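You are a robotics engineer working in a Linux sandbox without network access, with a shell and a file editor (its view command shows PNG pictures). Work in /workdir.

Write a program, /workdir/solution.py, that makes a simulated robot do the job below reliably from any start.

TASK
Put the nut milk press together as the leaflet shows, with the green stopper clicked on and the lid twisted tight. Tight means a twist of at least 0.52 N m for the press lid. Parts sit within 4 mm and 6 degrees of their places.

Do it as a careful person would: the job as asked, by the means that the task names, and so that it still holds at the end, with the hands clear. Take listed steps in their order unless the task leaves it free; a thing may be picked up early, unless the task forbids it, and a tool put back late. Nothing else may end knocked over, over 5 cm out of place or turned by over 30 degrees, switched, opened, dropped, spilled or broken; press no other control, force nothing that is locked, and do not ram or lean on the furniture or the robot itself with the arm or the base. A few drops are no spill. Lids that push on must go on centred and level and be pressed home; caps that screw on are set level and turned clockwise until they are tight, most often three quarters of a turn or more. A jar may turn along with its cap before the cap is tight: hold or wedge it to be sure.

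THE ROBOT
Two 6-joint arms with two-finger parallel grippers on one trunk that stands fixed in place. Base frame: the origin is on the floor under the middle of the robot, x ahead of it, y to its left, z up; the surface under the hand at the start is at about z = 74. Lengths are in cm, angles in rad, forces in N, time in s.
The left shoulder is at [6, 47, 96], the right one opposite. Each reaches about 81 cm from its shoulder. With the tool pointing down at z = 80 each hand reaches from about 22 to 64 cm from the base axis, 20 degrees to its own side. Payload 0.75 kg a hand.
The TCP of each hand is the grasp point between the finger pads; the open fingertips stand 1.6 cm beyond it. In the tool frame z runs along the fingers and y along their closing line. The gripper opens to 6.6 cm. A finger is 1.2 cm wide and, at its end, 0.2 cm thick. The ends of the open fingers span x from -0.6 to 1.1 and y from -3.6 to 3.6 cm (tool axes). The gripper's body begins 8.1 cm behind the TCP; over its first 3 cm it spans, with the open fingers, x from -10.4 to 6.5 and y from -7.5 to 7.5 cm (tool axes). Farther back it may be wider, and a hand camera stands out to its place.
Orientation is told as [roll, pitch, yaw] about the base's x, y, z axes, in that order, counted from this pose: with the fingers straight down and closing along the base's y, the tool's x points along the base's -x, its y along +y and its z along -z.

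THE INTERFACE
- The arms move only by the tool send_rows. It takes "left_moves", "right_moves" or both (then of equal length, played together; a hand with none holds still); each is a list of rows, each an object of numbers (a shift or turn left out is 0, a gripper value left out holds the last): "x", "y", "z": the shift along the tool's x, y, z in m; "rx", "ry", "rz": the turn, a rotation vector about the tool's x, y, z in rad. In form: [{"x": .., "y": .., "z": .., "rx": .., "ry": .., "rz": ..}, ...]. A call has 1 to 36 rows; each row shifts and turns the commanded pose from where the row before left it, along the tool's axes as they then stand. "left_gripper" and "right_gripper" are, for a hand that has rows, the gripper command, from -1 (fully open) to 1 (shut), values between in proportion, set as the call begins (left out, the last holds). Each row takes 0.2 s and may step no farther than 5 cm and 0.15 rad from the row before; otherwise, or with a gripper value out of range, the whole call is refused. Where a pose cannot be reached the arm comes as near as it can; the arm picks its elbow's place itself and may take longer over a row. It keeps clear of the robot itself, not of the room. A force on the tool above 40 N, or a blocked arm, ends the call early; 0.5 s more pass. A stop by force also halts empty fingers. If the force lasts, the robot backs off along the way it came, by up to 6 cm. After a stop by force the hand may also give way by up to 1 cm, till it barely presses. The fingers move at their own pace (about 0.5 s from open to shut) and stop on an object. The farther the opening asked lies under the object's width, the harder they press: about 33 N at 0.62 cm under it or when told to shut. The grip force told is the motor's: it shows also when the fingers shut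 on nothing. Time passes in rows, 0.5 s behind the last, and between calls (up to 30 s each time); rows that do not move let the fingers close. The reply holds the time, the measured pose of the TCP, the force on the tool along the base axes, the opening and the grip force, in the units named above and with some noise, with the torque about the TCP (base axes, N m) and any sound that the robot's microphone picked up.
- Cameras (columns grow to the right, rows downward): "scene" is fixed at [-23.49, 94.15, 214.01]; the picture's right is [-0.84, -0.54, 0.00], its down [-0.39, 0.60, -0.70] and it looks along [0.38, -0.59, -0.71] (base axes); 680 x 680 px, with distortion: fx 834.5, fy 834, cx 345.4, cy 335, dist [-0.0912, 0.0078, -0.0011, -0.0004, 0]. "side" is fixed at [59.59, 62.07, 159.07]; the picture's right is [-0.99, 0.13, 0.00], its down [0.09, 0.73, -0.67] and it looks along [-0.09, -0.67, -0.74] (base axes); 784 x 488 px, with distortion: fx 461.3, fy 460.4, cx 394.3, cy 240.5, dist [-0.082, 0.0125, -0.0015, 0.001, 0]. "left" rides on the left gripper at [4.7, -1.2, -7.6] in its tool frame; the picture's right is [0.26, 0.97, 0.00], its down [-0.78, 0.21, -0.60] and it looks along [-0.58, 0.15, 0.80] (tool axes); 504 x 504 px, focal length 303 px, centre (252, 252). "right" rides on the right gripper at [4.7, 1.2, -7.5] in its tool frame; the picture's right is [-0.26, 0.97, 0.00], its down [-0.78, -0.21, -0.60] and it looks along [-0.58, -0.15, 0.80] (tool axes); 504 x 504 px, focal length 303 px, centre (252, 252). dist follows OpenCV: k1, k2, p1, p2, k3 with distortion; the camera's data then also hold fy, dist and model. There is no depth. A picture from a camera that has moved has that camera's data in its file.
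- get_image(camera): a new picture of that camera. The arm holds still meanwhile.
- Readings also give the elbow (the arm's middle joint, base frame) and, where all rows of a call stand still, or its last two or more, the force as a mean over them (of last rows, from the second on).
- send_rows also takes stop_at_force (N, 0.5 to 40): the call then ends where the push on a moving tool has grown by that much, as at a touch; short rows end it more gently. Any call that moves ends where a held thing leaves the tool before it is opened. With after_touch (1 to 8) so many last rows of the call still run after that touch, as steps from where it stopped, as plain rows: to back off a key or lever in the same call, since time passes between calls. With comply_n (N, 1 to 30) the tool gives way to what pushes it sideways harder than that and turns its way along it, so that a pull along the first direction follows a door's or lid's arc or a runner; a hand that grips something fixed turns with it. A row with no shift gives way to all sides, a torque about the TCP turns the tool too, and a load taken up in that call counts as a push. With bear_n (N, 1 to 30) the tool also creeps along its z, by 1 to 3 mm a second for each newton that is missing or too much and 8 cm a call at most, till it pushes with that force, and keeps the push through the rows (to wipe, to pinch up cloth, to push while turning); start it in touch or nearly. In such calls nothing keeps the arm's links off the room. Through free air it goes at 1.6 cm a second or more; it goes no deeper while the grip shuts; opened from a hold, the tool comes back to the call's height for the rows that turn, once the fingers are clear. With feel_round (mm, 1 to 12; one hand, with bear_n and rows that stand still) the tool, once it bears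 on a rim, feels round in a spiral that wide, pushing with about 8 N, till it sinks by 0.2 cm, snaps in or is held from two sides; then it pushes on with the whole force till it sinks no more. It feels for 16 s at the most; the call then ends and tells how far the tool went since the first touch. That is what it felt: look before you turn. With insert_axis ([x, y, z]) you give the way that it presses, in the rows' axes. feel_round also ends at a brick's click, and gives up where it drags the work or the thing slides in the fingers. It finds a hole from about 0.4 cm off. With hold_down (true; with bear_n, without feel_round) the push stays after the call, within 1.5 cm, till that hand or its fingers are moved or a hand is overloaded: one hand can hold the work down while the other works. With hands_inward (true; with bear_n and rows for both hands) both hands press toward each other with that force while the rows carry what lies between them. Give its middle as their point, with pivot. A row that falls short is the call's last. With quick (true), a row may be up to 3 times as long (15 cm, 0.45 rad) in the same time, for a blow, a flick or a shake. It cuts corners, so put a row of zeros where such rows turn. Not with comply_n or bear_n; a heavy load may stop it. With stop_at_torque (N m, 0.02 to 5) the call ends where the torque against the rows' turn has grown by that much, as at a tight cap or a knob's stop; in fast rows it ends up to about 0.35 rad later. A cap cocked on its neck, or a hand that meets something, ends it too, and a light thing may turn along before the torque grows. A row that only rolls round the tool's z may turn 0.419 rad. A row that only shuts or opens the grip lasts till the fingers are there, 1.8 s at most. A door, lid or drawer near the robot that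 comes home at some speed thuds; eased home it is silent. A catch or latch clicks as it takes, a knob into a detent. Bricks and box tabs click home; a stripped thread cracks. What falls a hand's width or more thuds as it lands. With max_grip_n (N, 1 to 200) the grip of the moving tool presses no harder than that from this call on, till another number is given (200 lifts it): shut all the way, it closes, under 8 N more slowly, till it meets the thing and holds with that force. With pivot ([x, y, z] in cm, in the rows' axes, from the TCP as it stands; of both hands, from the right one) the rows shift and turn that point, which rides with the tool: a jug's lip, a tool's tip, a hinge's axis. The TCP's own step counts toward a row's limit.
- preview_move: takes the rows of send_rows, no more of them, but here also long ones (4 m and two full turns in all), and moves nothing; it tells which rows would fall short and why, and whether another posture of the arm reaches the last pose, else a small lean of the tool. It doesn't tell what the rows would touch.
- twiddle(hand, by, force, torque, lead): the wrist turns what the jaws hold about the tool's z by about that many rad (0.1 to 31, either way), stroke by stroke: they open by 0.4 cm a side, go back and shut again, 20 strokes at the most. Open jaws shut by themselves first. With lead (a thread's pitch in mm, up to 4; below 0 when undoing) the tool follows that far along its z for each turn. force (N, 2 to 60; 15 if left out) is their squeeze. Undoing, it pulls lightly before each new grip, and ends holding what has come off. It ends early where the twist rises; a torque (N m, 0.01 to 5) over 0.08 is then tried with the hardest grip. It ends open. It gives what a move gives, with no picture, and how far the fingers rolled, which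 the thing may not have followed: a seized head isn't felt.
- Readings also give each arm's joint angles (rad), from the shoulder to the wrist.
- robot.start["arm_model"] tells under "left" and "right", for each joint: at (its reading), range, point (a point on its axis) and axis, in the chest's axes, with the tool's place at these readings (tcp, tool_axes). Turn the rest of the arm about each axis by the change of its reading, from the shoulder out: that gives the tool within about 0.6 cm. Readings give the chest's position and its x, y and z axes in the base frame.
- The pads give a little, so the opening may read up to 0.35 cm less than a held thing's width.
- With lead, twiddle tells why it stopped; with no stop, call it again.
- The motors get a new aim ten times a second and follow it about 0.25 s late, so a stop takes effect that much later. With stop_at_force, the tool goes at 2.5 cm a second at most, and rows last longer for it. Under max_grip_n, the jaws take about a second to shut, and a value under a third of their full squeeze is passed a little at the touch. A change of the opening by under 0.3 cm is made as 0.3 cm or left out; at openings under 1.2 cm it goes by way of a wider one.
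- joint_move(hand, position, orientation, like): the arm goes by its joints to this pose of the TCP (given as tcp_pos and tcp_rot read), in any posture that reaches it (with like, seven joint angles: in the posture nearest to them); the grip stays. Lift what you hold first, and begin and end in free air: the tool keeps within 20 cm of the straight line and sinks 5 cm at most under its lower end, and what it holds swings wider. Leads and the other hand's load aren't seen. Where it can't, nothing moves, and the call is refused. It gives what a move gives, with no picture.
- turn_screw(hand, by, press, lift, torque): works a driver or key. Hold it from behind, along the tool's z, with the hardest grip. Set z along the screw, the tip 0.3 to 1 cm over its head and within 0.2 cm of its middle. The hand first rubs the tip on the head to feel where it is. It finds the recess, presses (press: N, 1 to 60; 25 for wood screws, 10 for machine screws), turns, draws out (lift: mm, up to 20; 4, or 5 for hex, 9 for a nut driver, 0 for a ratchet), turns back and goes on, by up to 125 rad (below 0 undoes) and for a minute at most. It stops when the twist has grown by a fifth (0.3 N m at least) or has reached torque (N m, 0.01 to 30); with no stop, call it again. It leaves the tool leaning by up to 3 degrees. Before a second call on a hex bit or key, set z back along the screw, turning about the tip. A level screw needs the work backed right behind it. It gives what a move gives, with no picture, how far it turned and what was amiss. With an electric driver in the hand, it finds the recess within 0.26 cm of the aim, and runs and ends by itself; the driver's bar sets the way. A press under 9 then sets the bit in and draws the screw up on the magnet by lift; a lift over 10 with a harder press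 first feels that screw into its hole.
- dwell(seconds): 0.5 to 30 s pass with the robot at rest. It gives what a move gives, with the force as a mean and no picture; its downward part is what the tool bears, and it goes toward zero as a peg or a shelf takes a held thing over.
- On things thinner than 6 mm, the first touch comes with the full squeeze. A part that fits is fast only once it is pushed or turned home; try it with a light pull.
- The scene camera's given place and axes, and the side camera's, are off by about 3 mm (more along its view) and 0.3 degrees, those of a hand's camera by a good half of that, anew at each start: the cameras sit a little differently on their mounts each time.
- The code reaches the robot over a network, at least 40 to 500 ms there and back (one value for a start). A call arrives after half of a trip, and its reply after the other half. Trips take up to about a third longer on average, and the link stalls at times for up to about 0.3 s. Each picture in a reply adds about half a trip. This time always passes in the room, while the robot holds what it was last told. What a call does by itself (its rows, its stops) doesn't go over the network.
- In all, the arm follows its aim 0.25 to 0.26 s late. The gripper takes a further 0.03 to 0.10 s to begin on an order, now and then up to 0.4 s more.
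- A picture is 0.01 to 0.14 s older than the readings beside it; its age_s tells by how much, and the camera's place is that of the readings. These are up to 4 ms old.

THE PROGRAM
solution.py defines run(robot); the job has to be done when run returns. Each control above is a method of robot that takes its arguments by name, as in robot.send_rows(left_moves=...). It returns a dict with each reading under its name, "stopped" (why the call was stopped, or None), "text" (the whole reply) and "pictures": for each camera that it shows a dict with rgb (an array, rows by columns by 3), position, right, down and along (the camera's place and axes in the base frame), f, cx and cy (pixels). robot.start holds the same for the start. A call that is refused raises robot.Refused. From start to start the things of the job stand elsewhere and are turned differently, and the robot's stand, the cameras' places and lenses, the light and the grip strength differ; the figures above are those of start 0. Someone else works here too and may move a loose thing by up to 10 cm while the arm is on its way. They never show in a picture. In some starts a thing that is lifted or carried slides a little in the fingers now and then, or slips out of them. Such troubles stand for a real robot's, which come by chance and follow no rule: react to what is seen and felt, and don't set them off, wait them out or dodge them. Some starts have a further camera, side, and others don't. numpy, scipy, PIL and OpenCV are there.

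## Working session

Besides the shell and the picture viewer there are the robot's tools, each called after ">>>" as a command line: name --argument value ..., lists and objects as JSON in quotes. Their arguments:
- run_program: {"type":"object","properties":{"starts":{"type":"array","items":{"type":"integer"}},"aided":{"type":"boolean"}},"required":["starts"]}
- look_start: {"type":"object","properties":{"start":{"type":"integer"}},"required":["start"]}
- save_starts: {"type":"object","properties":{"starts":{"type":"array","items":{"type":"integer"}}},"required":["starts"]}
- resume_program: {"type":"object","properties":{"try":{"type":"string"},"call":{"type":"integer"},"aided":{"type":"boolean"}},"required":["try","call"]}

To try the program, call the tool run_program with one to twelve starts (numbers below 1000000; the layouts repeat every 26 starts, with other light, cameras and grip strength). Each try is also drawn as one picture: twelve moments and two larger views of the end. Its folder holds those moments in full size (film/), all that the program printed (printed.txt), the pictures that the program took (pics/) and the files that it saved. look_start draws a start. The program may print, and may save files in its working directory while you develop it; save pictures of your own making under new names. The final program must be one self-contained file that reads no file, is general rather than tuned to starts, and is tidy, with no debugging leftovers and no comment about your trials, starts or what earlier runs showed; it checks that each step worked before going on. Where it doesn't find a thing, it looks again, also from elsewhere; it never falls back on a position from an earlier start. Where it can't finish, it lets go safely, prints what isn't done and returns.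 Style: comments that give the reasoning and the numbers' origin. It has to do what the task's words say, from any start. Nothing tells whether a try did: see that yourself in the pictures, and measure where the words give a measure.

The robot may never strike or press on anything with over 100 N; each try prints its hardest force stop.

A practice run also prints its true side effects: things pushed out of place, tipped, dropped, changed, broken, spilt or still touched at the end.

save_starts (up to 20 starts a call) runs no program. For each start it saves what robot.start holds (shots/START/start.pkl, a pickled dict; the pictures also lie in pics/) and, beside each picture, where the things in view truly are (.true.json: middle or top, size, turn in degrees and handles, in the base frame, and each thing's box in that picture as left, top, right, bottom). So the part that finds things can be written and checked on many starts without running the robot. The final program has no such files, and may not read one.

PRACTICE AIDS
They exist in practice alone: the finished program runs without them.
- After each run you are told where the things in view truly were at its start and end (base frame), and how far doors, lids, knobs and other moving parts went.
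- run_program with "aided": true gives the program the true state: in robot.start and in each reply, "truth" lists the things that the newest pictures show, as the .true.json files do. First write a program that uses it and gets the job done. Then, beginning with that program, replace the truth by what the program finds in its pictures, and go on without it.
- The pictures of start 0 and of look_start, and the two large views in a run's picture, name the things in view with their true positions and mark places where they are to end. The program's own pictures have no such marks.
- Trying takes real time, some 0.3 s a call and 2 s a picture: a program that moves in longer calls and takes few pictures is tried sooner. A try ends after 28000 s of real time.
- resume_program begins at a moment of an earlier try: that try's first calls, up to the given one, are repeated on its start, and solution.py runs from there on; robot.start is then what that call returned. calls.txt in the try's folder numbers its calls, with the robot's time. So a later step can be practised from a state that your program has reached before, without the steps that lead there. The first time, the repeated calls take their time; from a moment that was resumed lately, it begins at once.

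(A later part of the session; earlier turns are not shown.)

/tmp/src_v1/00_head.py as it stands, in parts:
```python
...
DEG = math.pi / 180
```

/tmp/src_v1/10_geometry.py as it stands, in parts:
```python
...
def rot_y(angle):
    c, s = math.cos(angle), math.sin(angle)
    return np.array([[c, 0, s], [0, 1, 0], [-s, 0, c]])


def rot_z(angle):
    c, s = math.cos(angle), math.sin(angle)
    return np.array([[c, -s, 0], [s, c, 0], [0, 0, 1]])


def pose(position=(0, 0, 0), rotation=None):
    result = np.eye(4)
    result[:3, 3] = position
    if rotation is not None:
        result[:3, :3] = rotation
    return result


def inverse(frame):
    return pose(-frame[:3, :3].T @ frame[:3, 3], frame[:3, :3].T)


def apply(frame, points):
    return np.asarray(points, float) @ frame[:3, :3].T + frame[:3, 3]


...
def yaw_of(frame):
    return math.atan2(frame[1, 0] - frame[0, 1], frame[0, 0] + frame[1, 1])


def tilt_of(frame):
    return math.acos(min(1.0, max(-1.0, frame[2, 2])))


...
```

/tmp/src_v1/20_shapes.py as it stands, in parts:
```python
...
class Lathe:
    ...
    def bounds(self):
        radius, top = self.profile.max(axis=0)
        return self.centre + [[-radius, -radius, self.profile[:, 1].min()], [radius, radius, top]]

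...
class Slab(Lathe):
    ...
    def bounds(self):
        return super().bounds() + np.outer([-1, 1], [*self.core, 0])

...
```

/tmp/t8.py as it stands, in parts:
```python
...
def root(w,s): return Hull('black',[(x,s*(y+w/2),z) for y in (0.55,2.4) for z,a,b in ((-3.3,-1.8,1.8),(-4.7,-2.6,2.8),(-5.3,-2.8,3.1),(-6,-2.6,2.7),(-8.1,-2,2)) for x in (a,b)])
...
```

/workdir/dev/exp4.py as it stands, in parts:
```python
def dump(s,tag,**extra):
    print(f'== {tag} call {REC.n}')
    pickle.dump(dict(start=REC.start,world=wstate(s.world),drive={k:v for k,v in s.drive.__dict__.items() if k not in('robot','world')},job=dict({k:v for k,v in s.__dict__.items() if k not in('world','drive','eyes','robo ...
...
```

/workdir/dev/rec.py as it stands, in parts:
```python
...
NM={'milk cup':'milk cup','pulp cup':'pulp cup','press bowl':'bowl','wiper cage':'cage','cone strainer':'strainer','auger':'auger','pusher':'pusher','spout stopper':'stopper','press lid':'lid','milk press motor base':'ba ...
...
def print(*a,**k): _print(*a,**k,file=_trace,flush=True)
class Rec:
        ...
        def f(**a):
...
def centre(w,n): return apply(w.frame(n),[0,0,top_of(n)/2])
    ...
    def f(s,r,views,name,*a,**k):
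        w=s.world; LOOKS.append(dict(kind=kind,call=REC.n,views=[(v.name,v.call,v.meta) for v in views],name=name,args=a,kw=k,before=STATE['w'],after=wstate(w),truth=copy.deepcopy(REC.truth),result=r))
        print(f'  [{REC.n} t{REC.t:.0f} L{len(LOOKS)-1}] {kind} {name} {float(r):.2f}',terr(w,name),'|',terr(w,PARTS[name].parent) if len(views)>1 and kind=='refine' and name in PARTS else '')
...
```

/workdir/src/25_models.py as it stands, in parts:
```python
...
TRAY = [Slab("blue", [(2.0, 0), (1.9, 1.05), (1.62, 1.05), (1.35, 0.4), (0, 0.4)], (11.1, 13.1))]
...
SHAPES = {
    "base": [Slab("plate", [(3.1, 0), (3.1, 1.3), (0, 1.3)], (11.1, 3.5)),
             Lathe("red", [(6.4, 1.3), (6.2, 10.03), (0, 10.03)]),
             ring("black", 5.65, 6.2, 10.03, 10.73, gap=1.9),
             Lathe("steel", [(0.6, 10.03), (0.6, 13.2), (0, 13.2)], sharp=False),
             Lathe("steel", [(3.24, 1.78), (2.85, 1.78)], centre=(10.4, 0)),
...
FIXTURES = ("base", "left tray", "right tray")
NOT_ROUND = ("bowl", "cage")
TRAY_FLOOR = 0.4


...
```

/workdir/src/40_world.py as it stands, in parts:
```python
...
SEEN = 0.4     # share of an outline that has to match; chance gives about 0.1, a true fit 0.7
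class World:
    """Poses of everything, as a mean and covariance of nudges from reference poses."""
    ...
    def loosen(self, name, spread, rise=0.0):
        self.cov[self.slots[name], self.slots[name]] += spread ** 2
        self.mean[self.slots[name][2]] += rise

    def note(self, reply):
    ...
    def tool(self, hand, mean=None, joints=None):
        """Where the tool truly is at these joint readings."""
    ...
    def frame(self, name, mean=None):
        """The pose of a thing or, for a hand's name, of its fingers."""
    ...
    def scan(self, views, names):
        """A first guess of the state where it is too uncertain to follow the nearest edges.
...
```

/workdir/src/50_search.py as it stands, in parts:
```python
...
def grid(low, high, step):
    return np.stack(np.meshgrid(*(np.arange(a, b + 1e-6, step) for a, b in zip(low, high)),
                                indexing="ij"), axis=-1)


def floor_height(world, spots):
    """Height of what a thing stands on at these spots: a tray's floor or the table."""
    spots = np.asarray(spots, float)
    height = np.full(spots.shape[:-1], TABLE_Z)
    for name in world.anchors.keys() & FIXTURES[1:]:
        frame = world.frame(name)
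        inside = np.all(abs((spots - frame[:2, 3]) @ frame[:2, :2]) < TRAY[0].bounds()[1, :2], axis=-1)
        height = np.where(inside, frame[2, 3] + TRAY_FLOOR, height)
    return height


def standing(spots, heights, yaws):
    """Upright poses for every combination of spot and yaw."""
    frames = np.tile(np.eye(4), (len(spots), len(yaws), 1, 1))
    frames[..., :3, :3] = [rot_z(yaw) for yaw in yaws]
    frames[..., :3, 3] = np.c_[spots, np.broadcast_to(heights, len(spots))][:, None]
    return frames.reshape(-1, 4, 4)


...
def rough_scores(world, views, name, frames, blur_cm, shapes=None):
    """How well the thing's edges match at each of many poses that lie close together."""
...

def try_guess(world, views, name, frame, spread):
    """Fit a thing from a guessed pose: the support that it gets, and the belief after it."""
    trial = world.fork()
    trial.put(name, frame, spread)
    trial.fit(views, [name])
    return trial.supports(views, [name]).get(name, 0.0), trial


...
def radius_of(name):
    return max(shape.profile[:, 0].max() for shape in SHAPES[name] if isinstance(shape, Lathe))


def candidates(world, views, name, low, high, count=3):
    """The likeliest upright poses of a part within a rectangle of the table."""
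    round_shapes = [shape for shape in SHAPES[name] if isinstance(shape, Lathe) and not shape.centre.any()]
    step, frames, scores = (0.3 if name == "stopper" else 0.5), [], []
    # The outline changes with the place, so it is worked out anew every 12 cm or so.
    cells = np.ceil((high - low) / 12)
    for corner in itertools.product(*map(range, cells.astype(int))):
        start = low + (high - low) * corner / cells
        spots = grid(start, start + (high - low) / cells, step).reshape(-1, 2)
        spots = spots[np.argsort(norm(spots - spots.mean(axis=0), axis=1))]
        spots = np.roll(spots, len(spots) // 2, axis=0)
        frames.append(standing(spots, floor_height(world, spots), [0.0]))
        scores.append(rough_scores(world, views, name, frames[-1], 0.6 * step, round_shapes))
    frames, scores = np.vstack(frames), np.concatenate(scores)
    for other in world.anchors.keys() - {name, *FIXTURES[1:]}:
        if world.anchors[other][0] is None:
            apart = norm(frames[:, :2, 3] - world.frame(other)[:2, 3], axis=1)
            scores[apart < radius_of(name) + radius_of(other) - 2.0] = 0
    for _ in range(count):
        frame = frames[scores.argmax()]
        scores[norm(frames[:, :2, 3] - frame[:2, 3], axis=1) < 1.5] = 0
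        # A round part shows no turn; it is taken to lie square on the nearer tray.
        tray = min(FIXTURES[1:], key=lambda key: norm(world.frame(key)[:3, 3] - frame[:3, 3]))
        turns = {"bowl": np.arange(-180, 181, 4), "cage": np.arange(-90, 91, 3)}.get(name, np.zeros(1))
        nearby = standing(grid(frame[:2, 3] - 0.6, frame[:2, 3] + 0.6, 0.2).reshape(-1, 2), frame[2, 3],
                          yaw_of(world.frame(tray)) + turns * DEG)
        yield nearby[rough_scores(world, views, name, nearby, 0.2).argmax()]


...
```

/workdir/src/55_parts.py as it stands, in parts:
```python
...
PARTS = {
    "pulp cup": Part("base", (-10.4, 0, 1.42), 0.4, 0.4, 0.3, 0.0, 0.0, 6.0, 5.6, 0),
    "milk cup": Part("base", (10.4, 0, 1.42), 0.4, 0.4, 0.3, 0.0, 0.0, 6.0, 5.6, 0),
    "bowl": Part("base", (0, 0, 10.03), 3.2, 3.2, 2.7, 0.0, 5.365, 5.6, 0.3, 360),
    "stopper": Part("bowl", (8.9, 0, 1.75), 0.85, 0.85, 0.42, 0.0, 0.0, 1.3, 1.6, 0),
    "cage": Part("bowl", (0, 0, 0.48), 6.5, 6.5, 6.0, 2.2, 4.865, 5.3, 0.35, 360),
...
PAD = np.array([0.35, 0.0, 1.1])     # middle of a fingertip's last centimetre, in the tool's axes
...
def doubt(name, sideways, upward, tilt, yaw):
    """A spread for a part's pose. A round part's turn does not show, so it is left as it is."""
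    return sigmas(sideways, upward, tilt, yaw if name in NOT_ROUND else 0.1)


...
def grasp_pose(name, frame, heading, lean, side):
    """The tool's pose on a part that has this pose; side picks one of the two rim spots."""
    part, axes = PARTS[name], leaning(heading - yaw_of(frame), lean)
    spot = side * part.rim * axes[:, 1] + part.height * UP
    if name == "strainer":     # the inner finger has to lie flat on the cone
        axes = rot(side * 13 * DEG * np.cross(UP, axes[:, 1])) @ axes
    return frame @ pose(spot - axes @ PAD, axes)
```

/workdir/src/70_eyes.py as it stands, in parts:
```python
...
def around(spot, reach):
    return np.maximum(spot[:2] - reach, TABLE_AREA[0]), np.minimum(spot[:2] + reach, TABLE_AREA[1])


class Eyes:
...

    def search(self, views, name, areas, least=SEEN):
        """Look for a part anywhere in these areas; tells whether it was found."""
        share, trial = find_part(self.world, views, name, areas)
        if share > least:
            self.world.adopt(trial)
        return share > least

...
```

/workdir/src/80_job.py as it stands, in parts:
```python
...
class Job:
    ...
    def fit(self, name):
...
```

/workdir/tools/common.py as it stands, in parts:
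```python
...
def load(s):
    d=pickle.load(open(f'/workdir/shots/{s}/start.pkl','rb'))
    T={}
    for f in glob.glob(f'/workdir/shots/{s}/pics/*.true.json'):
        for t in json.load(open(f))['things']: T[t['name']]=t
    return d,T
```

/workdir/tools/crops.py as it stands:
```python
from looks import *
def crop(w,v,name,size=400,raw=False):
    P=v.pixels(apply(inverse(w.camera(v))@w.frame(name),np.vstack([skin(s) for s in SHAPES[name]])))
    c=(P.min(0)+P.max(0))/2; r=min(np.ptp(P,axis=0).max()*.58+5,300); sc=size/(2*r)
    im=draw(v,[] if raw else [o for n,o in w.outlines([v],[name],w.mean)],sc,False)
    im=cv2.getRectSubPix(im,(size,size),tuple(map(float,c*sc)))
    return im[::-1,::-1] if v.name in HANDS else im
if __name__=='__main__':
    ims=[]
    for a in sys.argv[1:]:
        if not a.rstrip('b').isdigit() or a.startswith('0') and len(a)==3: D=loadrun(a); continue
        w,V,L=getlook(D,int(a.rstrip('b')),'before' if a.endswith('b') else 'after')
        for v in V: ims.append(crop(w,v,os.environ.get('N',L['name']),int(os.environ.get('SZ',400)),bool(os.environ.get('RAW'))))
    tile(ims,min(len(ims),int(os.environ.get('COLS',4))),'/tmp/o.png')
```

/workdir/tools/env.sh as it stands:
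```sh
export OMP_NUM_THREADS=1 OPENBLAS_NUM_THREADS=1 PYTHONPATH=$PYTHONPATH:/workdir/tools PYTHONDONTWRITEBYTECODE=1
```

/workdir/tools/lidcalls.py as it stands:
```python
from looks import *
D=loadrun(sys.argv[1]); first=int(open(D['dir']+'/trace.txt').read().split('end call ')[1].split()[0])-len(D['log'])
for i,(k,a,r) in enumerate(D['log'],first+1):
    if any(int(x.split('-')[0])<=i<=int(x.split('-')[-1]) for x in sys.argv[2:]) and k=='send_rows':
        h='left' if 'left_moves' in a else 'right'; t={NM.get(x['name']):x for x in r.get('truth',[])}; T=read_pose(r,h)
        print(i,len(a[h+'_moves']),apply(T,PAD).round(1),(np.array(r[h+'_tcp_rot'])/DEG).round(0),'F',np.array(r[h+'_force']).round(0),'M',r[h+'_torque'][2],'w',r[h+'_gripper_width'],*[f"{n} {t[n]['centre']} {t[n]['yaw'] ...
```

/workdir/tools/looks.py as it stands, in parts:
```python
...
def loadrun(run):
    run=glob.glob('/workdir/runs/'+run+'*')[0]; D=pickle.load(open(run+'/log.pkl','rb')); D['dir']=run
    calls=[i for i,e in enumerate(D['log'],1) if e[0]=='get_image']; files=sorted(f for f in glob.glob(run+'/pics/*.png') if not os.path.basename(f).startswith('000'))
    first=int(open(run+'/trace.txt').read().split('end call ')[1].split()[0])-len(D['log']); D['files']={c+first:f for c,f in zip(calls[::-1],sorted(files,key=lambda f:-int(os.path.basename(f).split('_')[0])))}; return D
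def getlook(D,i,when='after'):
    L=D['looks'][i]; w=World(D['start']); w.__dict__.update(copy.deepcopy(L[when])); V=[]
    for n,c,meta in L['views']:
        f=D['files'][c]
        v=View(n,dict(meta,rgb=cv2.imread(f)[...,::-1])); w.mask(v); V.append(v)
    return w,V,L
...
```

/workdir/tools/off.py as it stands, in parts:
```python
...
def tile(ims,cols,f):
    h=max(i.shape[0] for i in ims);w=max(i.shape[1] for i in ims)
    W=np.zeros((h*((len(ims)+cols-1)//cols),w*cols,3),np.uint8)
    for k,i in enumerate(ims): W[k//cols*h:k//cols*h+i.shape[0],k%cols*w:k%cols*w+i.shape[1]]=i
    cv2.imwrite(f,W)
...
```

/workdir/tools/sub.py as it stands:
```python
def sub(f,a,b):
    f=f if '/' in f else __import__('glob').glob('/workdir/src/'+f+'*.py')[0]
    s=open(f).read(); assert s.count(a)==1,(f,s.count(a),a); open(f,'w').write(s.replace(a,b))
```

```bash
cd /workdir; . tools/env.sh; sed -i "s/'M',r\[h+'_torque'\]\[2\]/'M',r[h+'_torque']/" tools/lidcalls.py; python3 tools/lidcalls.py 020_start8 472-512 | sed 's/  */ /g; s/, / /g; s/\([ [-]\)0\./\1./g' | cut -c1-130; tail -8 runs/020_start8/trace.txt | grep -v File | cut -c1-150; grep SEAT runs/020_start8/trace.txt
```

```text
472 1 [55.6 -6.8 95.3] [ -2. -46. 76.] F [-2. -2. 3.] M [-.07 .03 .02] w 5.78 lid [55.6 -6.9 93.6] -31/0 -89.0 
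473 5 [55.5 -6.9 95.3] [ -2. -46. 71.] F [4. 2. 6.] M [.15 .05 .16] w 5.81 lid [55.5 -7.0 93.6] -36/0 -90.0 
474 5 [55.5 -6.9 95.4] [ -2. -46. 66.] F [5. 4. 6.] M [-.12 .05 .15] w 5.81 lid [55.5 -7.0 93.6] -41/0 -90.0 
475 5 [55.4 -6.9 95.4] [ -2. -46. 61.] F [6. 4. 5.] M [.13 -.07 .13] w 5.81 lid [55.5 -7.0 93.5] -46/0 -91.0 
476 5 [55.4 -7. 95.4] [ -1. -46. 56.] F [7. 4. 6.] M [.07 .02 .15] w 5.78 lid [55.5 -7.0 93.5] -51/0 -91.0 
477 5 [55.4 -6.9 95.5] [ -1. -47. 51.] F [8. 5. 5.] M [.09 -.14 .11] w 5.78 lid [55.5 -7.1 93.5] -56/0 -91.0 
478 5 [55.3 -6.8 95.5] [ -1. -47. 45.] F [7. 6. 5.] M [.05 .08 .09] w 5.78 lid [55.5 -7.1 93.5] -61/0 -91.0 
479 5 [55.2 -6.8 95.5] [ -. -47. 41.] F [5. 4. 3.] M [.11 -.24 .1] w 5.78 lid [55.5 -7.1 93.5] -66/0 -91.0 
480 5 [55.1 -6.7 95.5] [ . -47. 36.] F [3. 3. 6.] M [-.06 -.03 .08] w 5.78 lid [55.4 -7.1 93.5] -70/0 -91.0 
481 5 [55.1 -6.5 95.4] [ 1. -46. 31.] F [-6. -6. 11.] M [.09 -.12 .09] w 5.78 lid [55.5 -7.0 93.5] -76/0 -91.0 
482 5 [55.2 -6.4 95.3] [ 1. -46. 25.] F [-6. -5. 12.] M [-.15 .27 .04] w 5.78 lid [55.6 -7.0 93.5] -81/0 -91.0 
483 5 [55.1 -6.4 95.3] [ 1. -46. 20.] F [-6. -5. 10.] M [.16 .04 .12] w 5.78 lid [55.6 -7.0 93.5] -86/0 -90.0 
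484 5 [55.1 -6.3 95.2] [ 1. -46. 16.] F [-5. -4. 10.] M [.02 -.02 .16] w 5.78 lid [55.6 -7.0 93.4] -90/0 -90.0 
485 5 [55.1 -6.3 95.1] [ 1. -45. 10.] F [-6. -4. 10.] M [.02 .15 .11] w 5.78 lid [55.6 -7.0 93.4] -96/0 -90.0 
486 5 [55.1 -6.3 95.1] [ 2. -45. 6.] F [-5. -4. 9.] M [.03 -.08 .17] w 5.78 lid [55.6 -7.0 93.4] -100/0 -90.0 
487 5 [55.1 -6.3 95. ] [ 2. -45. .] F [-4. -5. 10.] M [.08 -.01 .11] w 5.78 lid [55.6 -7.0 93.4] -106/0 -90.0 
488 5 [55.1 -6.3 95. ] [ 2. -45. -4.] F [-3. -4. 8.] M [.02 -.19 .12] w 5.78 lid [55.6 -7.0 93.4] -110/0 -90.0 
489 4 [55.1 -6.3 95. ] [ 2. -45. -4.] F [-3. -3. -2.] M [-.1 -.18 -.04] w 5.78 lid [55.6 -7.0 93.4] -110/0 -90.0 
490 1 [55.1 -6.3 95. ] [ 2. -45. -4.] F [-3. -1. -.] M [-.01 -.01 .06] w 6.6 lid [55.6 -7.0 93.4] -110/0 -90.0 
491 5 [ 55.2 -6.3 100.3] [ 3. -45. -5.] F [-1. -1. -2.] M [.03 -.05 .04] w 6.6 lid [55.6 -7.0 93.4] -110/0 -90.0 
492 26 [55.6 -6.9 98.9] [ -2. -45. 76.] F [-. -1. 1.] M [-.01 -.04 -.03] w 6.6 lid [55.6 -7.0 93.4] -110/0 -90.0 
493 4 [55.5 -6.9 98.1] [ -2. -45. 76.] F [. . 1.] M [-.07 .04 .05] w 6.6 lid [55.6 -7.0 93.4] -110/0 -90.0 
494 12 [55.6 -6.8 98.8] [ -3. -46. 76.] F [ 2. -. 1.] M [-.07 .04 .05] w 6.6 lid [55.6 -7.0 93.4] -110/0 -90.0 
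495 12 [55.4 -6.8 98.5] [ -2. -46. 76.] F [1. . 2.] M [-.07 .03 .06] w 6.6 lid [55.6 -7.0 93.4] -110/0 -90.0 
496 9 [55.6 -6.9 95.4] [ -2. -46. 75.] F [ . -. 1.] M [-.04 .03 .06] w 6.6 lid [55.6 -7.0 93.4] -110/0 -90.0 
497 1 [55.6 -6.9 95.3] [ -2. -46. 76.] F [-1. -1. 2.] M [.02 .05 .02] w 5.81 lid [55.6 -7.0 93.4] -110/0 -90.0 
498 5 [55.5 -6.9 95.4] [ -2. -46. 71.] F [6. 5. 5.] M [.1 .13 .09] w 5.81 lid [55.5 -7.1 93.4] -115/0 -91.0 
499 5 [55.5 -7. 95.4] [ -2. -46. 66.] F [4. 2. 6.] M [.1 -.05 .12] w 5.81 lid [55.5 -7.1 93.4] -120/0 -91.0 
500 5 [55.5 -7. 95.4] [ -2. -46. 61.] F [7. 5. 4.] M [-.03 .0 .12] w 5.81 lid [55.5 -7.1 93.4] -125/0 -91.0 
501 5 [55.5 -7. 95.5] [ -2. -47. 56.] F [7. 5. 5.] M [.0 .09 .18] w 5.81 lid [55.5 -7.1 93.4] -130/0 -91.0 
502 5 [55.4 -6.9 95.5] [ -1. -47. 51.] F [8. 6. 5.] M [.03 -.07 .14] w 5.81 lid [55.5 -7.1 93.3] -135/0 -91.0 
503 5 [55.3 -6.8 95.5] [ -1. -47. 46.] F [8. 5. 4.] M [.07 -.09 .11] w 5.81 lid [55.5 -7.1 93.3] -140/0 -91.0 
504 5 [55.2 -6.8 95.6] [ -. -47. 41.] F [6. 5. 3.] M [.08 -.19 .08] w 5.81 lid [55.4 -7.1 93.3] -145/0 -91.0 
505 5 [55.1 -6.8 95.6] [ -1. -47. 37.] F [4. 1. 4.] M [.37 -.04 .63] w 5.81 lid [55.4 -7.1 93.3] -147/0 -91.0 
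506 5 [55.1 -6.7 95.5] [ -1. -46. 36.] F [-2. -1. 8.] M [.12 -.11 .8] w 5.81 lid [55.5 -7.1 93.3] -147/0 -91.0 
507 4 [55.1 -6.7 95.5] [ -1. -46. 36.] F [ 2. 1. -.] M [-.31 -.01 -.09] w 5.81 lid [55.5 -7.1 93.3] -147/0 -91.0 
508 1 [55.1 -6.7 95.5] [ . -46. 35.] F [1. 1. .] M [-.01 .1 -.01] w 6.6 lid [55.5 -7.1 93.3] -147/0 -91.0 
509 5 [ 55. -6.7 100.1] [ . -46. 35.] F [ 1. . -2.] M [.02 -.07 .02] w 6.6 lid [55.5 -7.1 93.3] -147/0 -91.0 
510 4 [ 49.4 -10.8 101.5] [ -. -46. 36.] F [4. 3. .] M [-.04 .09 -.02] w 6.6 lid [55.5 -7.1 93.3] -147/0 -91.0 
511 1 [ 49.4 -10.9 101.5] [ -. -46. 36.] F [ 4. 3. -.] M [-.02 .09 .0] w 6.6 lid [55.5 -7.1 93.3] -147/0 -91.0 
512 14 [50.2 2.4 94.6] [ -1. -42. -60.] F [-3. 3. .] M [.1 .05 -.04] w 6.6 lid [55.5 -7.1 93.3] -147/0 -91.0 
    if before: before(self,*a,**k)
               ~~~~~~^^^^^^^^^^^^^
    if name==CFG.get('until'): raise KeyboardInterrupt
                               ^^^^^^^^^^^^^^^^^^^^^^^
KeyboardInterrupt

end call 517 t 848 cpu 20 wall 390 in calls 370
  SEAT lid True [0.01 0.01 0.09] true [55.5, -6.9, 93.6]
  SEAT bowl True [-0.02  0.   -0.05] true [55.5, -7.1, 87.5]
  SEAT lid True [-0.08 -0.02 -0.13] true [55.5, -7.1, 93.3]
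```

```bash
cd /workdir; cat > tools/sq.sh <<'E'
#!/bin/bash
sed 's/  */ /g; s/, / /g; s/\([ [-]\)0\./\1./g; s/ t[0-9]* L/ L/; s/refine //; s/ [a-z ]*: err//g; s/the commanded.*//' | cut -c1-${W:-120}
E
chmod +x tools/sq.sh; sed -n '/== stopper/,/Fitting/p' runs/019_start7/trace.txt | tools/sq.sh; sed -n '/Fitting the stopper/,$p' runs/019_start7/trace.txt | head -4 | tools/sq.sh; echo; sed -n '/== bowl/,/== stopper/p' runs/019_start8/trace.txt | grep -v settle | tools/sq.sh
```

```text
== stopper call 108 t 194 cpu 47
 plan stopper: left cost 2.6 heading -30 lean 10 side 1 last False
 [112 L32] stopper .94 [-.2 .18 .02] tilt .0/0 | 
 [115 L33] stopper .73 [-.18 .2 .02] tilt .0/0 | 
 [118] settle x3 [.03 .16 .04]
 [119] settle x1 [-.03 .02 -.09]
 [120] grip left .00 F 25.7
Fitting the stopper: the fingers missed the stopper.
Fitting the stopper: the fingers missed the stopper.
 [132 L34] bowl .54 [-.21 .17 . ] tilt .1/0 yaw -90.2/-90.0 | [-.14 .1 -. ] tilt .0/0
 SEAT bowl True [ .04 -.02 -.02] true [55.6 -2.1 87.5]
 [137 L35] search stopper 1.00 [-.21 .19 . ] tilt .0/0 | 

== bowl call 71 t 127 cpu 37
 plan bowl: left cost .5 heading -45 lean 10 side -1 last False
 [75 L23] bowl .62 [-.36 .08 .04] tilt .0/0 yaw -87.6/-87.0 | 
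 [78 L24] bowl .36 [-.38 .11 .04] tilt .0/0 yaw -87.6/-87.0 | 
 [80 L25] search bowl .00 [-.38 .11 .04] tilt .0/0 yaw -87.6/-87.0 | 
 [83] grip left .26 F 27.2
 [85 L26] bowl .36 [-.29 .14 -.09] tilt 1.0/1 yaw -87.7/-85.0 | 
 [87 L27] bowl .44 [-.43 .13 .02] tilt .5/1 yaw -90.6/-87.0 | 
 [89] lower [.06 .01 .06] [-1.9 2.4 -.8] h -9.97
 [95 L28] search bowl 1.00 [-.42 .12 . ] tilt .0/0 yaw -87.2/-87.0 | 
 plan bowl: right cost 1.3 heading 75 lean 20 side 1 last True
 [98 L29] bowl .56 [-.5 .05 . ] tilt .0/0 yaw -87.1/-87.0 | 
 [101 L30] bowl .64 [-.53 .04 . ] tilt .0/0 yaw -86.9/-87.0 | 
 [104] grip right .26 F 27.0
 [106 L31] bowl .61 [-.59 .06 -.04] tilt .1/0 yaw -87.1/-86.0 | 
 [110 L32] bowl .50 [-.52 .04 .04] tilt .4/0 yaw -90.7/-90.0 | [-.4 .02 .01] tilt .0/0
 [113 L33] bowl .54 [-.44 -.03 .04] tilt .3/0 yaw -90.1/-89.0 | [-.4 .01 .01] tilt .0/0
 [119] lower [ .03 -.01 -.65] [1.5 -.3 -.7] h 1.94
 [120] lower [.05 .02 .15] [-1.6 -.4 -1.2] h 1.54
 [121] lower [-.13 .12 .32] [-.1 .5 2.3] h .32
 [122] lower [-.22 .23 .35] [-4.2 -2.9 2.4] h .06
 [128 L34] bowl .61 [-.46 -.01 .01] tilt 3.6/4 yaw -89.1/-89.0 | [-.41 .01 .01] tilt .0/0
 SEAT bowl True [ .11 -.04 .38] true [55.6 -6.8 87.9]
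Fitting the bowl: the bowl does not sit as it should.
 [140 L35] bowl .59 [-.47 .01 .01] tilt 3.8/4 yaw -89.1/-89.0 | [-.43 .02 . ] tilt .0/0
 SEAT bowl True [ .12 -.04 .39] true [55.6 -6.8 87.9]
 plan bowl: right cost 1.4 heading 60 lean 25 side 1 last True
 [145 L36] bowl .70 [-.48 -.02 .01] tilt 3.7/4 yaw -88.9/-89.0 | 
 [148 L37] bowl .54 [-.5 -.04 .02] tilt 3.7/4 yaw -88.9/-89.0 | 
 [151] grip right .30 F 27.8
 [153 L38] bowl .55 [-.65 -.17 .12] tilt 3.2/3 yaw -88.5/-89.0 | 
 [157 L39] bowl .60 [-.52 .02 -.02] tilt .3/0 yaw -90.7/-91.0 | [-.44 .01 . ] tilt .0/0
 [161 L40] bowl .55 [-.58 . .07] tilt .2/0 yaw -90.2/-90.0 | [-.44 .01 . ] tilt .0/0
 [164] lower [ . -.03 .02] [.8 .0 -.9] h 2.61
 [165] lower [-.02 -.02 -. ] [.7 -.2 -.4] h 1.39
 [166] lower [-.06 .23 .36] [-2.4 -1.2 6.1] h .33
 [167] lower [-.22 .32 .53] [-5.2 -3.3 8.7] h .19
 [173 L41] bowl .66 [-.5 -.02 .01] tilt .3/0 yaw -91.0/-91.0 | [-.43 -. . ] tilt .0/0
 SEAT bowl True [-.05 .09 -.02] true [55.5 -6.9 87.5]
== stopper call 173 t 280 cpu 62
```

```bash
cd /workdir; sed -n '/== strainer/,/== auger/p' runs/019_start8/trace.txt | grep -v "settle\|lower" | sed 's/  */ /g; s/, / /g; s/\([ [-]\)0\./\1./g; s/ t[0-9]* L/ L/; s/refine //; s/ [a-z ]*: err//g' | cut -c1-100
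```

```text
== strainer call 294 t 478 cpu 89
 plan strainer: right cost 1.1 heading 15 lean 20 side 1 last True
 [298 L64] strainer .64 [-.51 -.11 .02] tilt .0/0 | 
 [301 L65] strainer .53 [-.48 -.12 .03] tilt .1/0 | 
 [304] grip right .79 F 27.1
 [306 L66] strainer .27 [-.3 -1.2 1.04] tilt .1/16 | 
 [310 L67] strainer .22 [ .53 -.42 1.05] tilt .1/16 | [-.43 -.1 .01] tilt .3/0 yaw -89.6/-90.0
Fitting the strainer: the strainer is not in the hand as it should be.
 [317 L68] strainer .20 [ .5 -.36 .95] tilt .4/16 | 
 [327 L69] search strainer 1.00 [-.45 .02 .02] tilt .0/0 | 
 plan strainer: right cost 1.1 heading 60 lean 20 side 1 last True
 [331 L70] strainer .62 [-.51 .02 .02] tilt .0/0 | 
 [334 L71] strainer .51 [-.53 . .03] tilt .1/0 | 
 [337] grip right .82 F 26.6
 [339 L72] strainer .12 [ .54 -.74 1.14] tilt .1/18 | 
 [343 L73] strainer .22 [ .74 -.57 1.24] tilt .1/18 | [-.4 -.12 .02] tilt .3/0 yaw -89.5/-90.0
Fitting the strainer: the strainer is not in the hand as it should be.
 [350 L74] strainer .11 [ .66 -.5 1.21] tilt .2/18 | 
 [362 L75] search strainer 1.00 [-.38 -.03 .01] tilt .0/0 | 
 plan strainer: right cost 1.1 heading 60 lean 20 side 1 last True
 [366 L76] strainer .59 [-.45 -.02 .02] tilt .0/0 | 
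 [369 L77] strainer .03 [6.56 3.59 .02] tilt .0/0 | 
 [371 L78] search strainer 1.00 [-.51 .04 . ] tilt .0/0 | 
 plan strainer: right cost 1.1 heading 60 lean 20 side 1 last True
 [375 L79] strainer .63 [-.58 .06 .01] tilt .0/0 | 
 [378 L80] strainer .61 [-.58 .06 .01] tilt .1/0 | 
 [381] grip right .76 F 26.7
 [383 L81] strainer .42 [-.5 .01 .07] tilt 5.7/6 | 
 [387 L82] strainer .51 [-.48 -.09 -.02] tilt .5/1 | [-.4 -.13 .02] tilt .3/0 yaw -89.5/-90.0
 [391 L83] strainer .61 [-.47 -.05 -. ] tilt .1/0 | [-.4 -.13 .02] tilt .3/0 yaw -89.5/-90.0
 [401 L84] strainer .77 [-.52 -.13 .09] tilt .3/0 | [-.5 -.12 .02] tilt .3/0 yaw -89.7/-90.0
 SEAT strainer True [ .07 -.03 .09] true [55.6 -6.9 87.7]
== auger call 401 t 644 cpu 115
```

```bash
cd /workdir; . tools/env.sh; python3 - <<'E'
from looks import *
D=loadrun('019_start7'); print([D['looks'][i]['truth']['stopper']['centre'] for i in (33,35)])
E
for s in 1 2 3 4 5 6 7; do sed -n '/== strainer/,/== auger/p' runs/019_start$s/trace.txt | grep -E -A1 "plan|grip" | grep -E "plan|grip|tilt [0-9.]*/[0-9]* | $" | sed 's/.*plan strainer: //; s/cost [0-9.]* //; s/last.*//; s/.*grip [a-z]*//; s/.*tilt/t/' | tr -d '\n'; echo; done; RAW=1 SC=0.75 COLS=4 python3 tools/looks.py 019_start8 72 73 81
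```

```text
[[53.5, 18.4, 75.5], [50.8, 19.7, 75.5]]
right heading 60 lean 15 side 1 t 0.0/0 |  0.70 F 33.7t 13.0/14 | left heading -45 lean 10 side 1 t 0.0/0 |  0.80 F 32.8t 15.5/16 | 
right heading 15 lean 30 side 1 t 0.1/0 |  0.76 F 32.4t 12.7/13 | 
right heading 60 lean 10 side 1 t 0.0/0 |  0.80 F 31.7t 15.9/16 | left heading -60 lean 20 side -1 t 0.0/0 |  0.77 F 30.8t 5.4/7 | 
right heading 15 lean 40 side 1 t 0.0/0 |  0.88 F 33.3t 13.7/14 | 
right heading 60 lean 10 side 1 t 0.0/0 |  0.72 F 33.0t 15.2/15 | left heading -60 lean 20 side -1 t 0.0/0 |  0.75 F 32.8t 13.6/14 | 
right heading 15 lean 20 side 1 t 0.1/0 |  0.74 F 31.4t 14.0/15 | 
right heading 15 lean 30 side 1 t 0.0/0 |  0.84 F 33.2t 10.3/11 | 
```

View /tmp/o.png

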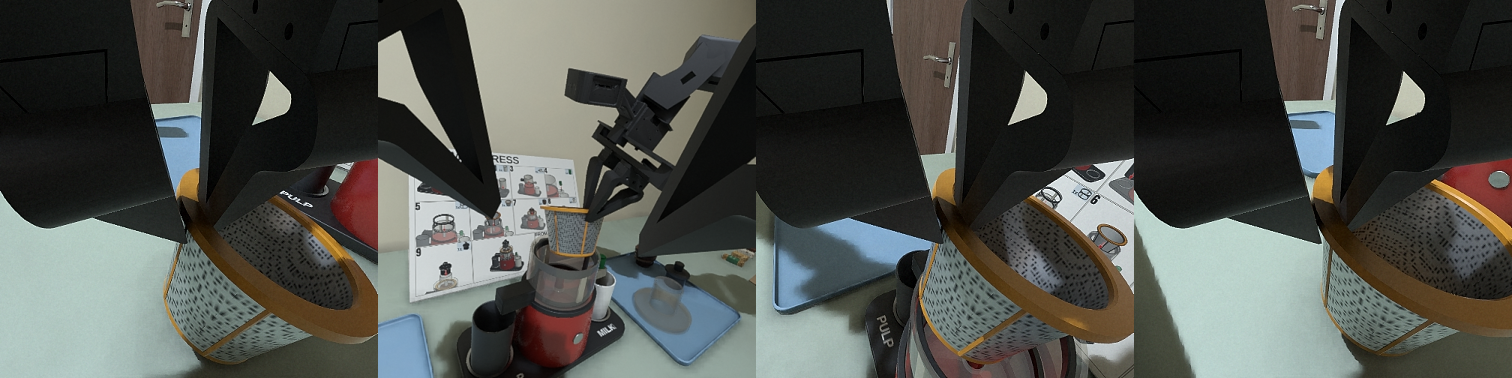

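```bash
cd /workdir; . tools/env.sh; python3 - <<'E'
from looks import *
for run in sorted(glob.glob('runs/0*/log.pkl')):
    try: D=loadrun(run.split('/')[1])
    except Exception as e: continue
    out=[]
    for L in D['looks']:
        if L['name']=='strainer' and 'strainer' in L['after']['anchors'] and L['after']['anchors']['strainer'][0] and L['result']>.3:
            w=World(D['start']); w.__dict__.update(copy.deepcopy(L['after'])); h=w.anchors['strainer'][0]
            try: T=inverse(w.frame('strainer'))@w.tool(h)
            except Exception: continue
            p=apply(T,PAD); side=np.sign(p@T[:3,1]*[1]); side=np.sign(p[:2]@T[:2,1])
            out.append(f"{math.asin(side*T[2,1])/DEG:.0f}/{p[2]:.1f}/{w.openings[h]:.2f}")
    if out: print(run.split('/')[1],*out)
T=grasp_pose('strainer',np.eye(4),0,.3,1); print('planned',math.asin(T[2,1])/DEG)
E
```

```text
Traceback (most recent call last):
  File "<stdin>", line 11, in <module>
TypeError: can't multiply sequence by non-int of type 'numpy.float64'
```

```bash
cd /workdir; . tools/env.sh; cat > tools/inhand.py <<'E'
from looks import *
name=sys.argv[1]
for run in sorted(glob.glob('runs/%s*/log.pkl'%sys.argv[2])):
    try: D=loadrun(run.split('/')[1])
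    except Exception as e: continue
    out=[]
    for L in D['looks']:
        if L['name']==name and name in L['after']['anchors'] and L['after']['anchors'][name][0] and L['result']>.3:
            w=World(D['start']); w.__dict__.update(copy.deepcopy(L['after'])); h=w.anchors[name][0]
            try: T=inverse(w.frame(name))@w.tool(h)
            except Exception: continue
            p=apply(T,PAD); side=np.sign(p[:2]@T[:2,1])
            out.append(f"{math.asin(side*T[2,1])/DEG:.0f}/{p[2]:.1f}/{w.openings[h]:.2f}")
    if out: print(run.split('/')[1],*out)
T=grasp_pose(name,np.eye(4),0,.3,1); print('planned',math.asin(T[2,1])/DEG)
E
python3 tools/inhand.py strainer 0
```

```text
009_start4 -6/6.3/0.88 -8/6.3/0.88 -8/6.3/0.88
016_start0 -6/6.3/0.89 -7/6.3/0.89
016_start2 -7/6.2/0.92
019_start1 -26/5.5/0.63 -27/5.5/0.63 -29/5.7/0.66 -29/5.6/0.66 -29/5.6/0.66
019_start2 -26/5.5/0.70 -27/5.4/0.70 -27/5.4/0.70
019_start3 -29/5.5/0.70 -30/5.5/0.70 -19/5.7/0.73 -30/5.6/0.66 -30/5.5/0.66
019_start4 -27/5.5/0.71 -28/5.4/0.71 -28/5.4/0.71
019_start5 -28/5.4/0.61 -28/5.3/0.61 -27/5.6/0.67 -27/5.6/0.67 -27/5.6/0.67
019_start6 -28/5.6/0.67 -29/5.5/0.67 -29/5.5/0.67
019_start7 -23/5.7/0.76 -29/5.6/0.73 -29/5.6/0.73
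019_start8 -19/5.4/0.73 -19/5.4/0.73 -19/5.4/0.69
planned -12.999999999999998
```

```bash
cd /workdir; . tools/env.sh; cat > tools/slips.py <<'E'
from looks import *
for run in sorted(glob.glob('runs/%s*/log.pkl'%sys.argv[1])):
    D=pickle.load(open(run,'rb'))
    for i,(k,a,r) in enumerate(D['log']):
        if r.get('stopped') and 'left the tool' in r['stopped']:
            h='left' if 'left_moves' in a else 'right'; p=np.array(r[h+'_tcp_pos']); print(run.split('/')[1],i+1,p.round(0),end=' ')
            nxt=[e[2] for e in D['log'][i+3:i+9] if e[2].get('truth')]
            if nxt:
                t=min((t for t in nxt[-1]['truth'] if NM.get(t['name']) in PARTS),key=lambda t:norm(t['centre'][:2]-p[:2])); print(t['name'],t['centre'],t['tilt'],end='')
            print()
w=World(D['start']); print(w.arms['right'].limits.T/DEG, w.arms['right'].upper, w.arms['right'].fore)
E
python3 tools/slips.py 0; sed -n 1,200p src/10_geometry.py | grep -A8 "def leaning\|def yaw_of\|def tilt_of\|def joints\|def nudged"
```

```text
def nudged(frame, change):
    """The frame shifted by change[:3] and turned about its own origin by change[3:]."""
    return pose(frame[:3, 3] + change[:3], rot(change[3:]) @ frame[:3, :3])


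def difference(frame, origin):
    """The change that nudges origin into frame."""
    return np.r_[frame[:3, 3] - origin[:3, 3], rotvec(frame[:3, :3] @ origin[:3, :3].T)]

--
def yaw_of(frame):
    return math.atan2(frame[1, 0] - frame[0, 1], frame[0, 0] + frame[1, 1])


def tilt_of(frame):
    return math.acos(min(1.0, max(-1.0, frame[2, 2])))


def wrap(angle):
    return (angle + math.pi) % (2 * math.pi) - math.pi


def unit(vectors):
--
def leaning(heading, lean):
    """Tool axes with the fingers tipped from straight down toward a compass heading.

    The closing line stays level, so the pads still lie flat on upright walls.
    """
    return rot_z(heading) @ rot_y(-lean) @ FINGERS_DOWN


class Arm:
--
    def joints(self, tool):
        """The elbow-up, wrist-down posture for a tool pose (all but stretched if too far)."""
        x, y, z = tool[:3, 3] - self.tool * tool[:3, 2] - self.shoulder
        cosine = (x * x + y * y + z * z - self.upper ** 2 - self.fore ** 2) / (2 * self.upper * self.fore)
        bend, waist = math.acos(min(0.97, cosine)), math.atan2(y, x)
        lean = math.atan2(math.hypot(x, y), z) - math.atan2(
            self.fore * math.sin(bend), self.upper + self.fore * math.cos(bend))
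        m = (rot_z(waist) @ rot_y(lean + bend)).T @ tool[:3, :3]
        return np.array([waist, lean - self.crank, bend + self.crank, math.atan2(m[1, 2], m[0, 2]),Traceback (most recent call last):
  File "/workdir/tools/slips.py", line 4, in <module>
    for i,(k,a,r) in enumerate(D['log']):
                               ~^^^^^^^
TypeError: list indices must be integers or slices, not str
```

```bash
cd /workdir; . tools/env.sh; python3 tools/slips.py '01[5-9]'
```

```text
015_start1 80 [64. 49. 92.] press bowl [62.9, 44.9, 77.9] 0
016_start1 156 [53.  2. 84.] milk cup [55.5, 2.7, 79.2] 0
016_start1 218 [50. -0. 85.] milk cup [53.0, 1.1, 79.2] 0
016_start2 220 [ 62. -22. 100.] cone strainer [63.1, -22.9, 78.4] 72
016_start3 155 [54. -3. 87.] milk cup [55.7, -2.4, 79.2] 0
016_start3 220 [54. -3. 87.] milk cup [54.7, -2.9, 78.3] 84
016_start3 343 [54. -3. 87.] milk cup [54.2, -3.3, 78.4] 83
016_start3 405 [54. -3. 87.] milk cup [53.9, -3.3, 78.4] 83
019_start1 87 [64. 49. 84.] press bowl [63.7, 43.8, 77.9] 0
019_start1 552 [56. 16. 95.] cone strainer [55.4, 13.1, 87.7] 0
019_start1 576 [56. 16. 95.] cone strainer [55.4, 13.1, 87.7] 0
019_start2 256 [ 64. -40.  94.] auger [64.1, -40.2, 78.1] 0
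019_start4 370 [57.  6. 96.] auger [55.5, 3.0, 88.7] 0
019_start5 422 [56. 10. 94.] auger [55.5, 8.1, 88.6] 0
019_start6 23 [55.  4. 84.] pulp cup [55.5, 3.5, 79.2] 0
019_start6 488 [53. -5. 96.] auger [55.9, -7.1, 89.5] 8
[[-175. -104.    2. -175. -105. -175.]
 [ 175.   70.  178.  175.  126.  175.]] 30.585058443625705 30.00417804239936
```

```bash
cd /workdir; . tools/env.sh; sed -i 's|/{p\[2\]:.1f}/|/{p[2]:.2f}/{norm(p[:2]):.2f}/|' tools/inhand.py; python3 tools/inhand.py strainer '019_start[2467]'; cat src/00_head.py; python3 - <<'E'
from sub import sub
# a held part swings about the pads
sub('40','''        self.cov[self.slots[name], self.slots[name]] += spread ** 2
        self.mean[self.slots[name][2]] += rise
''','''        slot, root = self.slots[name], np.diag(spread)
        if name in self.anchors and self.anchors[name][0]:     # a held thing swings about the pads
            root[:3, 3:] = np.cross(apply(inverse(self.anchors[name][1]), PAD), root[3:, 3:]).T
        self.cov[np.ix_(slot, slot)] += root @ root.T
        self.mean[slot[2]] += rise
''')
# search
sub('50','''    """Height of what a thing stands on at these spots: a tray's floor or the table."""''','''    """Height of what a thing stands on at these spots: the table, a tray or the base's plate."""''')
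sub('50','''    for name in world.anchors.keys() & FIXTURES[1:]:
        frame = world.frame(name)
        inside = np.all(abs((spots - frame[:2, 3]) @ frame[:2, :2]) < TRAY[0].bounds()[1, :2], axis=-1)
        height = np.where(inside, frame[2, 3] + TRAY_FLOOR, height)
''','''    for name, floor in zip(FIXTURES, (PLATE_TOP, TRAY_FLOOR, TRAY_FLOOR)):
        frame, size = world.frame(name), SHAPES[name][0].bounds()[1, :2]
        inside = np.all(abs((spots - frame[:2, 3]) @ frame[:2, :2]) < size, axis=-1)
        height = np.where(inside, frame[2, 3] + floor, height)
''')
sub('25','TRAY_FLOOR = 0.4\n','''TRAY_FLOOR, PLATE_TOP = 0.4, 1.3
# How far each part tilts when it lies on its side, in degrees; this follows from its outline.
TOPPLED = {"pulp cup": 87, "milk cup": 87, "bowl": 90, "stopper": 90, "cage": 90,
           "strainer": 73, "auger": 78, "lid": 119, "pusher": 79}
''')
s=open('src/50_search.py').read()
s=s[:s.index('def candidates(')]+'''def round_shapes(name):
    return [shape for shape in SHAPES[name] if isinstance(shape, Lathe) and not shape.centre.any()]


def resting(name, tilt):
    """A part's pose when it rests at this tilt toward x, with its middle over the origin."""
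    radius, height = np.vstack([shape.profile for shape in round_shapes(name)]).T
    return pose([-math.sin(tilt) * height.max() / 2, 0, max(radius * math.sin(tilt) - height * math.cos(tilt))],
                rot_y(tilt))


def candidates(world, views, name, low, high, tilt, count=3):
    """The likeliest poses of a part that rests at this tilt within a rectangle of the table."""
    step, places, scores = (0.3 if name == "stopper" else 0.5), [], []
    attitude, shapes = resting(name, tilt), round_shapes(name)
    # The outline changes with the place, so it is worked out anew every 12 cm or so.
    cells = np.ceil((high - low) / 12)
    for *corner, yaw in itertools.product(*map(range, cells.astype(int)), np.arange(0, 360 if tilt else 1, 15)):
        start = low + (high - low) * corner / cells
        spots = grid(start, start + (high - low) / cells, step).reshape(-1, 2)
        spots = spots[np.argsort(norm(spots - spots.mean(axis=0), axis=1))]
        spots = np.roll(spots, len(spots) // 2, axis=0)
        places.append(standing(spots, floor_height(world, spots), [yaw * DEG]))
        scores.append(rough_scores(world, views, name, places[-1] @ attitude, 0.6 * step, shapes))
    places, scores = np.vstack(places), np.concatenate(scores)
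    for other in world.anchors.keys() - {name, *FIXTURES[1:]}:
        if world.anchors[other][0] is None:
            apart = norm(places[:, :2, 3] - world.frame(other)[:2, 3], axis=1)
            scores[apart < radius_of(name) + radius_of(other) - 2.0 - tilt] = 0
    for _ in range(count):
        place = places[scores.argmax()]
        scores[norm(places[:, :2, 3] - place[:2, 3], axis=1) < 1.5] = 0
        # A round part shows no turn; it keeps the one it had here, or lies square on its tray.
        known = name in world.anchors and norm((world.frame(name) - place)[:3, 3]) < 2
        guide = name if known else min(FIXTURES[1:], key=lambda key: norm((world.frame(key) - place)[:3, 3]))
        spins = {"bowl": np.arange(-180, 181, 4), "cage": np.arange(-90, 91, 3)}.get(name, np.zeros(1)) * DEG
        yaws = yaw_of(place) + np.arange(-12, 13, 3) * DEG if tilt else yaw_of(world.frame(guide)) + spins
        spots = grid(place[:2, 3] - 0.6, place[:2, 3] + 0.6, 0.2).reshape(-1, 2)
        frames = standing(spots, place[2, 3], yaws) @ attitude
        frame = frames[rough_scores(world, views, name, frames, 0.2, shapes if tilt else None).argmax()]
        yield max((frame @ pose(rotation=rot_z(spin)) for spin in (spins if tilt else [0])),
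                  key=lambda spun: rough_scores(world, views, name, spun[None], 0.2)[0])


def find_part(world, views, name, areas, fallen):
    """The best fit of a part in one of these areas: (support, belief).

    One that has fallen may also lie on its side, or lean on a tray's edge. Such
    free fits match chance edges more easily, so they have to be clearly better.
    """
    def fits(tilt, spread, handicap):
        for low, high in areas:
            for frame in candidates(world, views, name, low, high, tilt):
                share, trial = try_guess(world, views, name, frame, spread, widely=handicap > 0)
                yield share - handicap, trial

    results = list(fits(0.0, doubt(name, 0.5, 0.03, 0.1, 5.0), 0.0))
    if fallen:
        for tilt in (0.0, TOPPLED[name] * DEG):
            results += fits(tilt, doubt(name, 0.5, 0.5, 6.0, 5.0), 0.08)
    return max(results, key=lambda result: result[0])
'''
open('src/50_search.py','w').write(s)
sub('50','def try_guess(world, views, name, frame, spread):','def try_guess(world, views, name, frame, spread, widely=False):')
sub('50','    trial.fit(views, [name])\n','    trial.fit(views, [name], trial.scan(views, [name]) if widely else None)\n')
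sub('70','def search(self, views, name, areas, least=SEEN):','def search(self, views, name, areas, least=SEEN, fallen=False):')
sub('70','find_part(self.world, views, name, areas)','find_part(self.world, views, name, areas, fallen)')
E
grep "search strainer" runs/016_start2/trace.txt | head -4 | cut -c1-100
```

```text
019_start2 -26/5.49/4.27/0.70 -27/5.39/4.13/0.70 -27/5.39/4.13/0.70
019_start4 -27/5.46/4.25/0.71 -28/5.40/4.12/0.71 -28/5.39/4.12/0.71
019_start6 -28/5.59/4.31/0.67 -29/5.46/4.12/0.67 -29/5.47/4.13/0.67
019_start7 -23/5.71/4.44/0.76 -29/5.59/4.23/0.73 -29/5.57/4.22/0.73
planned -12.999999999999998
"""Assemble the nut milk press."""

import collections
import copy
import functools
import itertools
import math

import cv2
import numpy as np
from numpy.linalg import norm
from scipy.ndimage import gaussian_filter1d
from scipy.spatial import ConvexHull
from scipy.spatial.transform import Rotation

DEG = math.pi / 180
  [10 t22 L0] search strainer 1.00 strainer: err [-0.24 -0.26  0.  ] tilt 0.0/0 | 
  [233 t459 L50] search strainer 0.00  | 
  [237 t465 L51] search strainer 0.00  | 
  [242 t472 L52] search strainer 0.00  | 
```

```bash
cd /workdir; . tools/env.sh; python3 - <<'E'
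from looks import *
ims=[]
D=loadrun('016_start2'); w,V,L=getlook(D,50,'before'); t=time.time()
s,tr=find_part(w,V,'strainer',L['args'][0],True); f=tr.frame('strainer'); print(s,time.time()-t,apply(f,[0,0,3.2]),tilt_of(f)/DEG,f[:3,2],L['truth']['strainer'])
from crops import crop
ims+=[crop(tr,v,'strainer',300) for v in V]
pickle.dump(tr.__dict__|{'arms':None},open('/tmp/fallen.pkl','wb'))
D=loadrun('016_start3')
for i,L in enumerate(D['looks']):
    if L['call']>225 and any(v[0]=='scene' for v in L['views']):
        w,V,L=getlook(D,i,'before'); s,tr=find_part(w,V,'milk cup',[around(w.frame('milk cup')[:3,3],12)],True); f=tr.frame('milk cup'); print(s,apply(f,[0,0,3.8]),tilt_of(f)/DEG,L['truth']['milk cup']['centre']); ims+=[crop(tr,v,'milk cup',300) for v in V]; break
tile(ims,3,'/tmp/o.png')
E
```

```text
0.64282304 11.295860767364502 [ 62.85 -22.98  78.33] 72.10728522519538 [ 0.   -0.95  0.31] {'name': 'cone strainer', 'centre': [63.1, -22.9, 78.4], 'size': [10.1, 10.1, 6.4], 'yaw': -86.0, 'tilt': 72, 'foot_top_z': [72.5, 84.3]}
```

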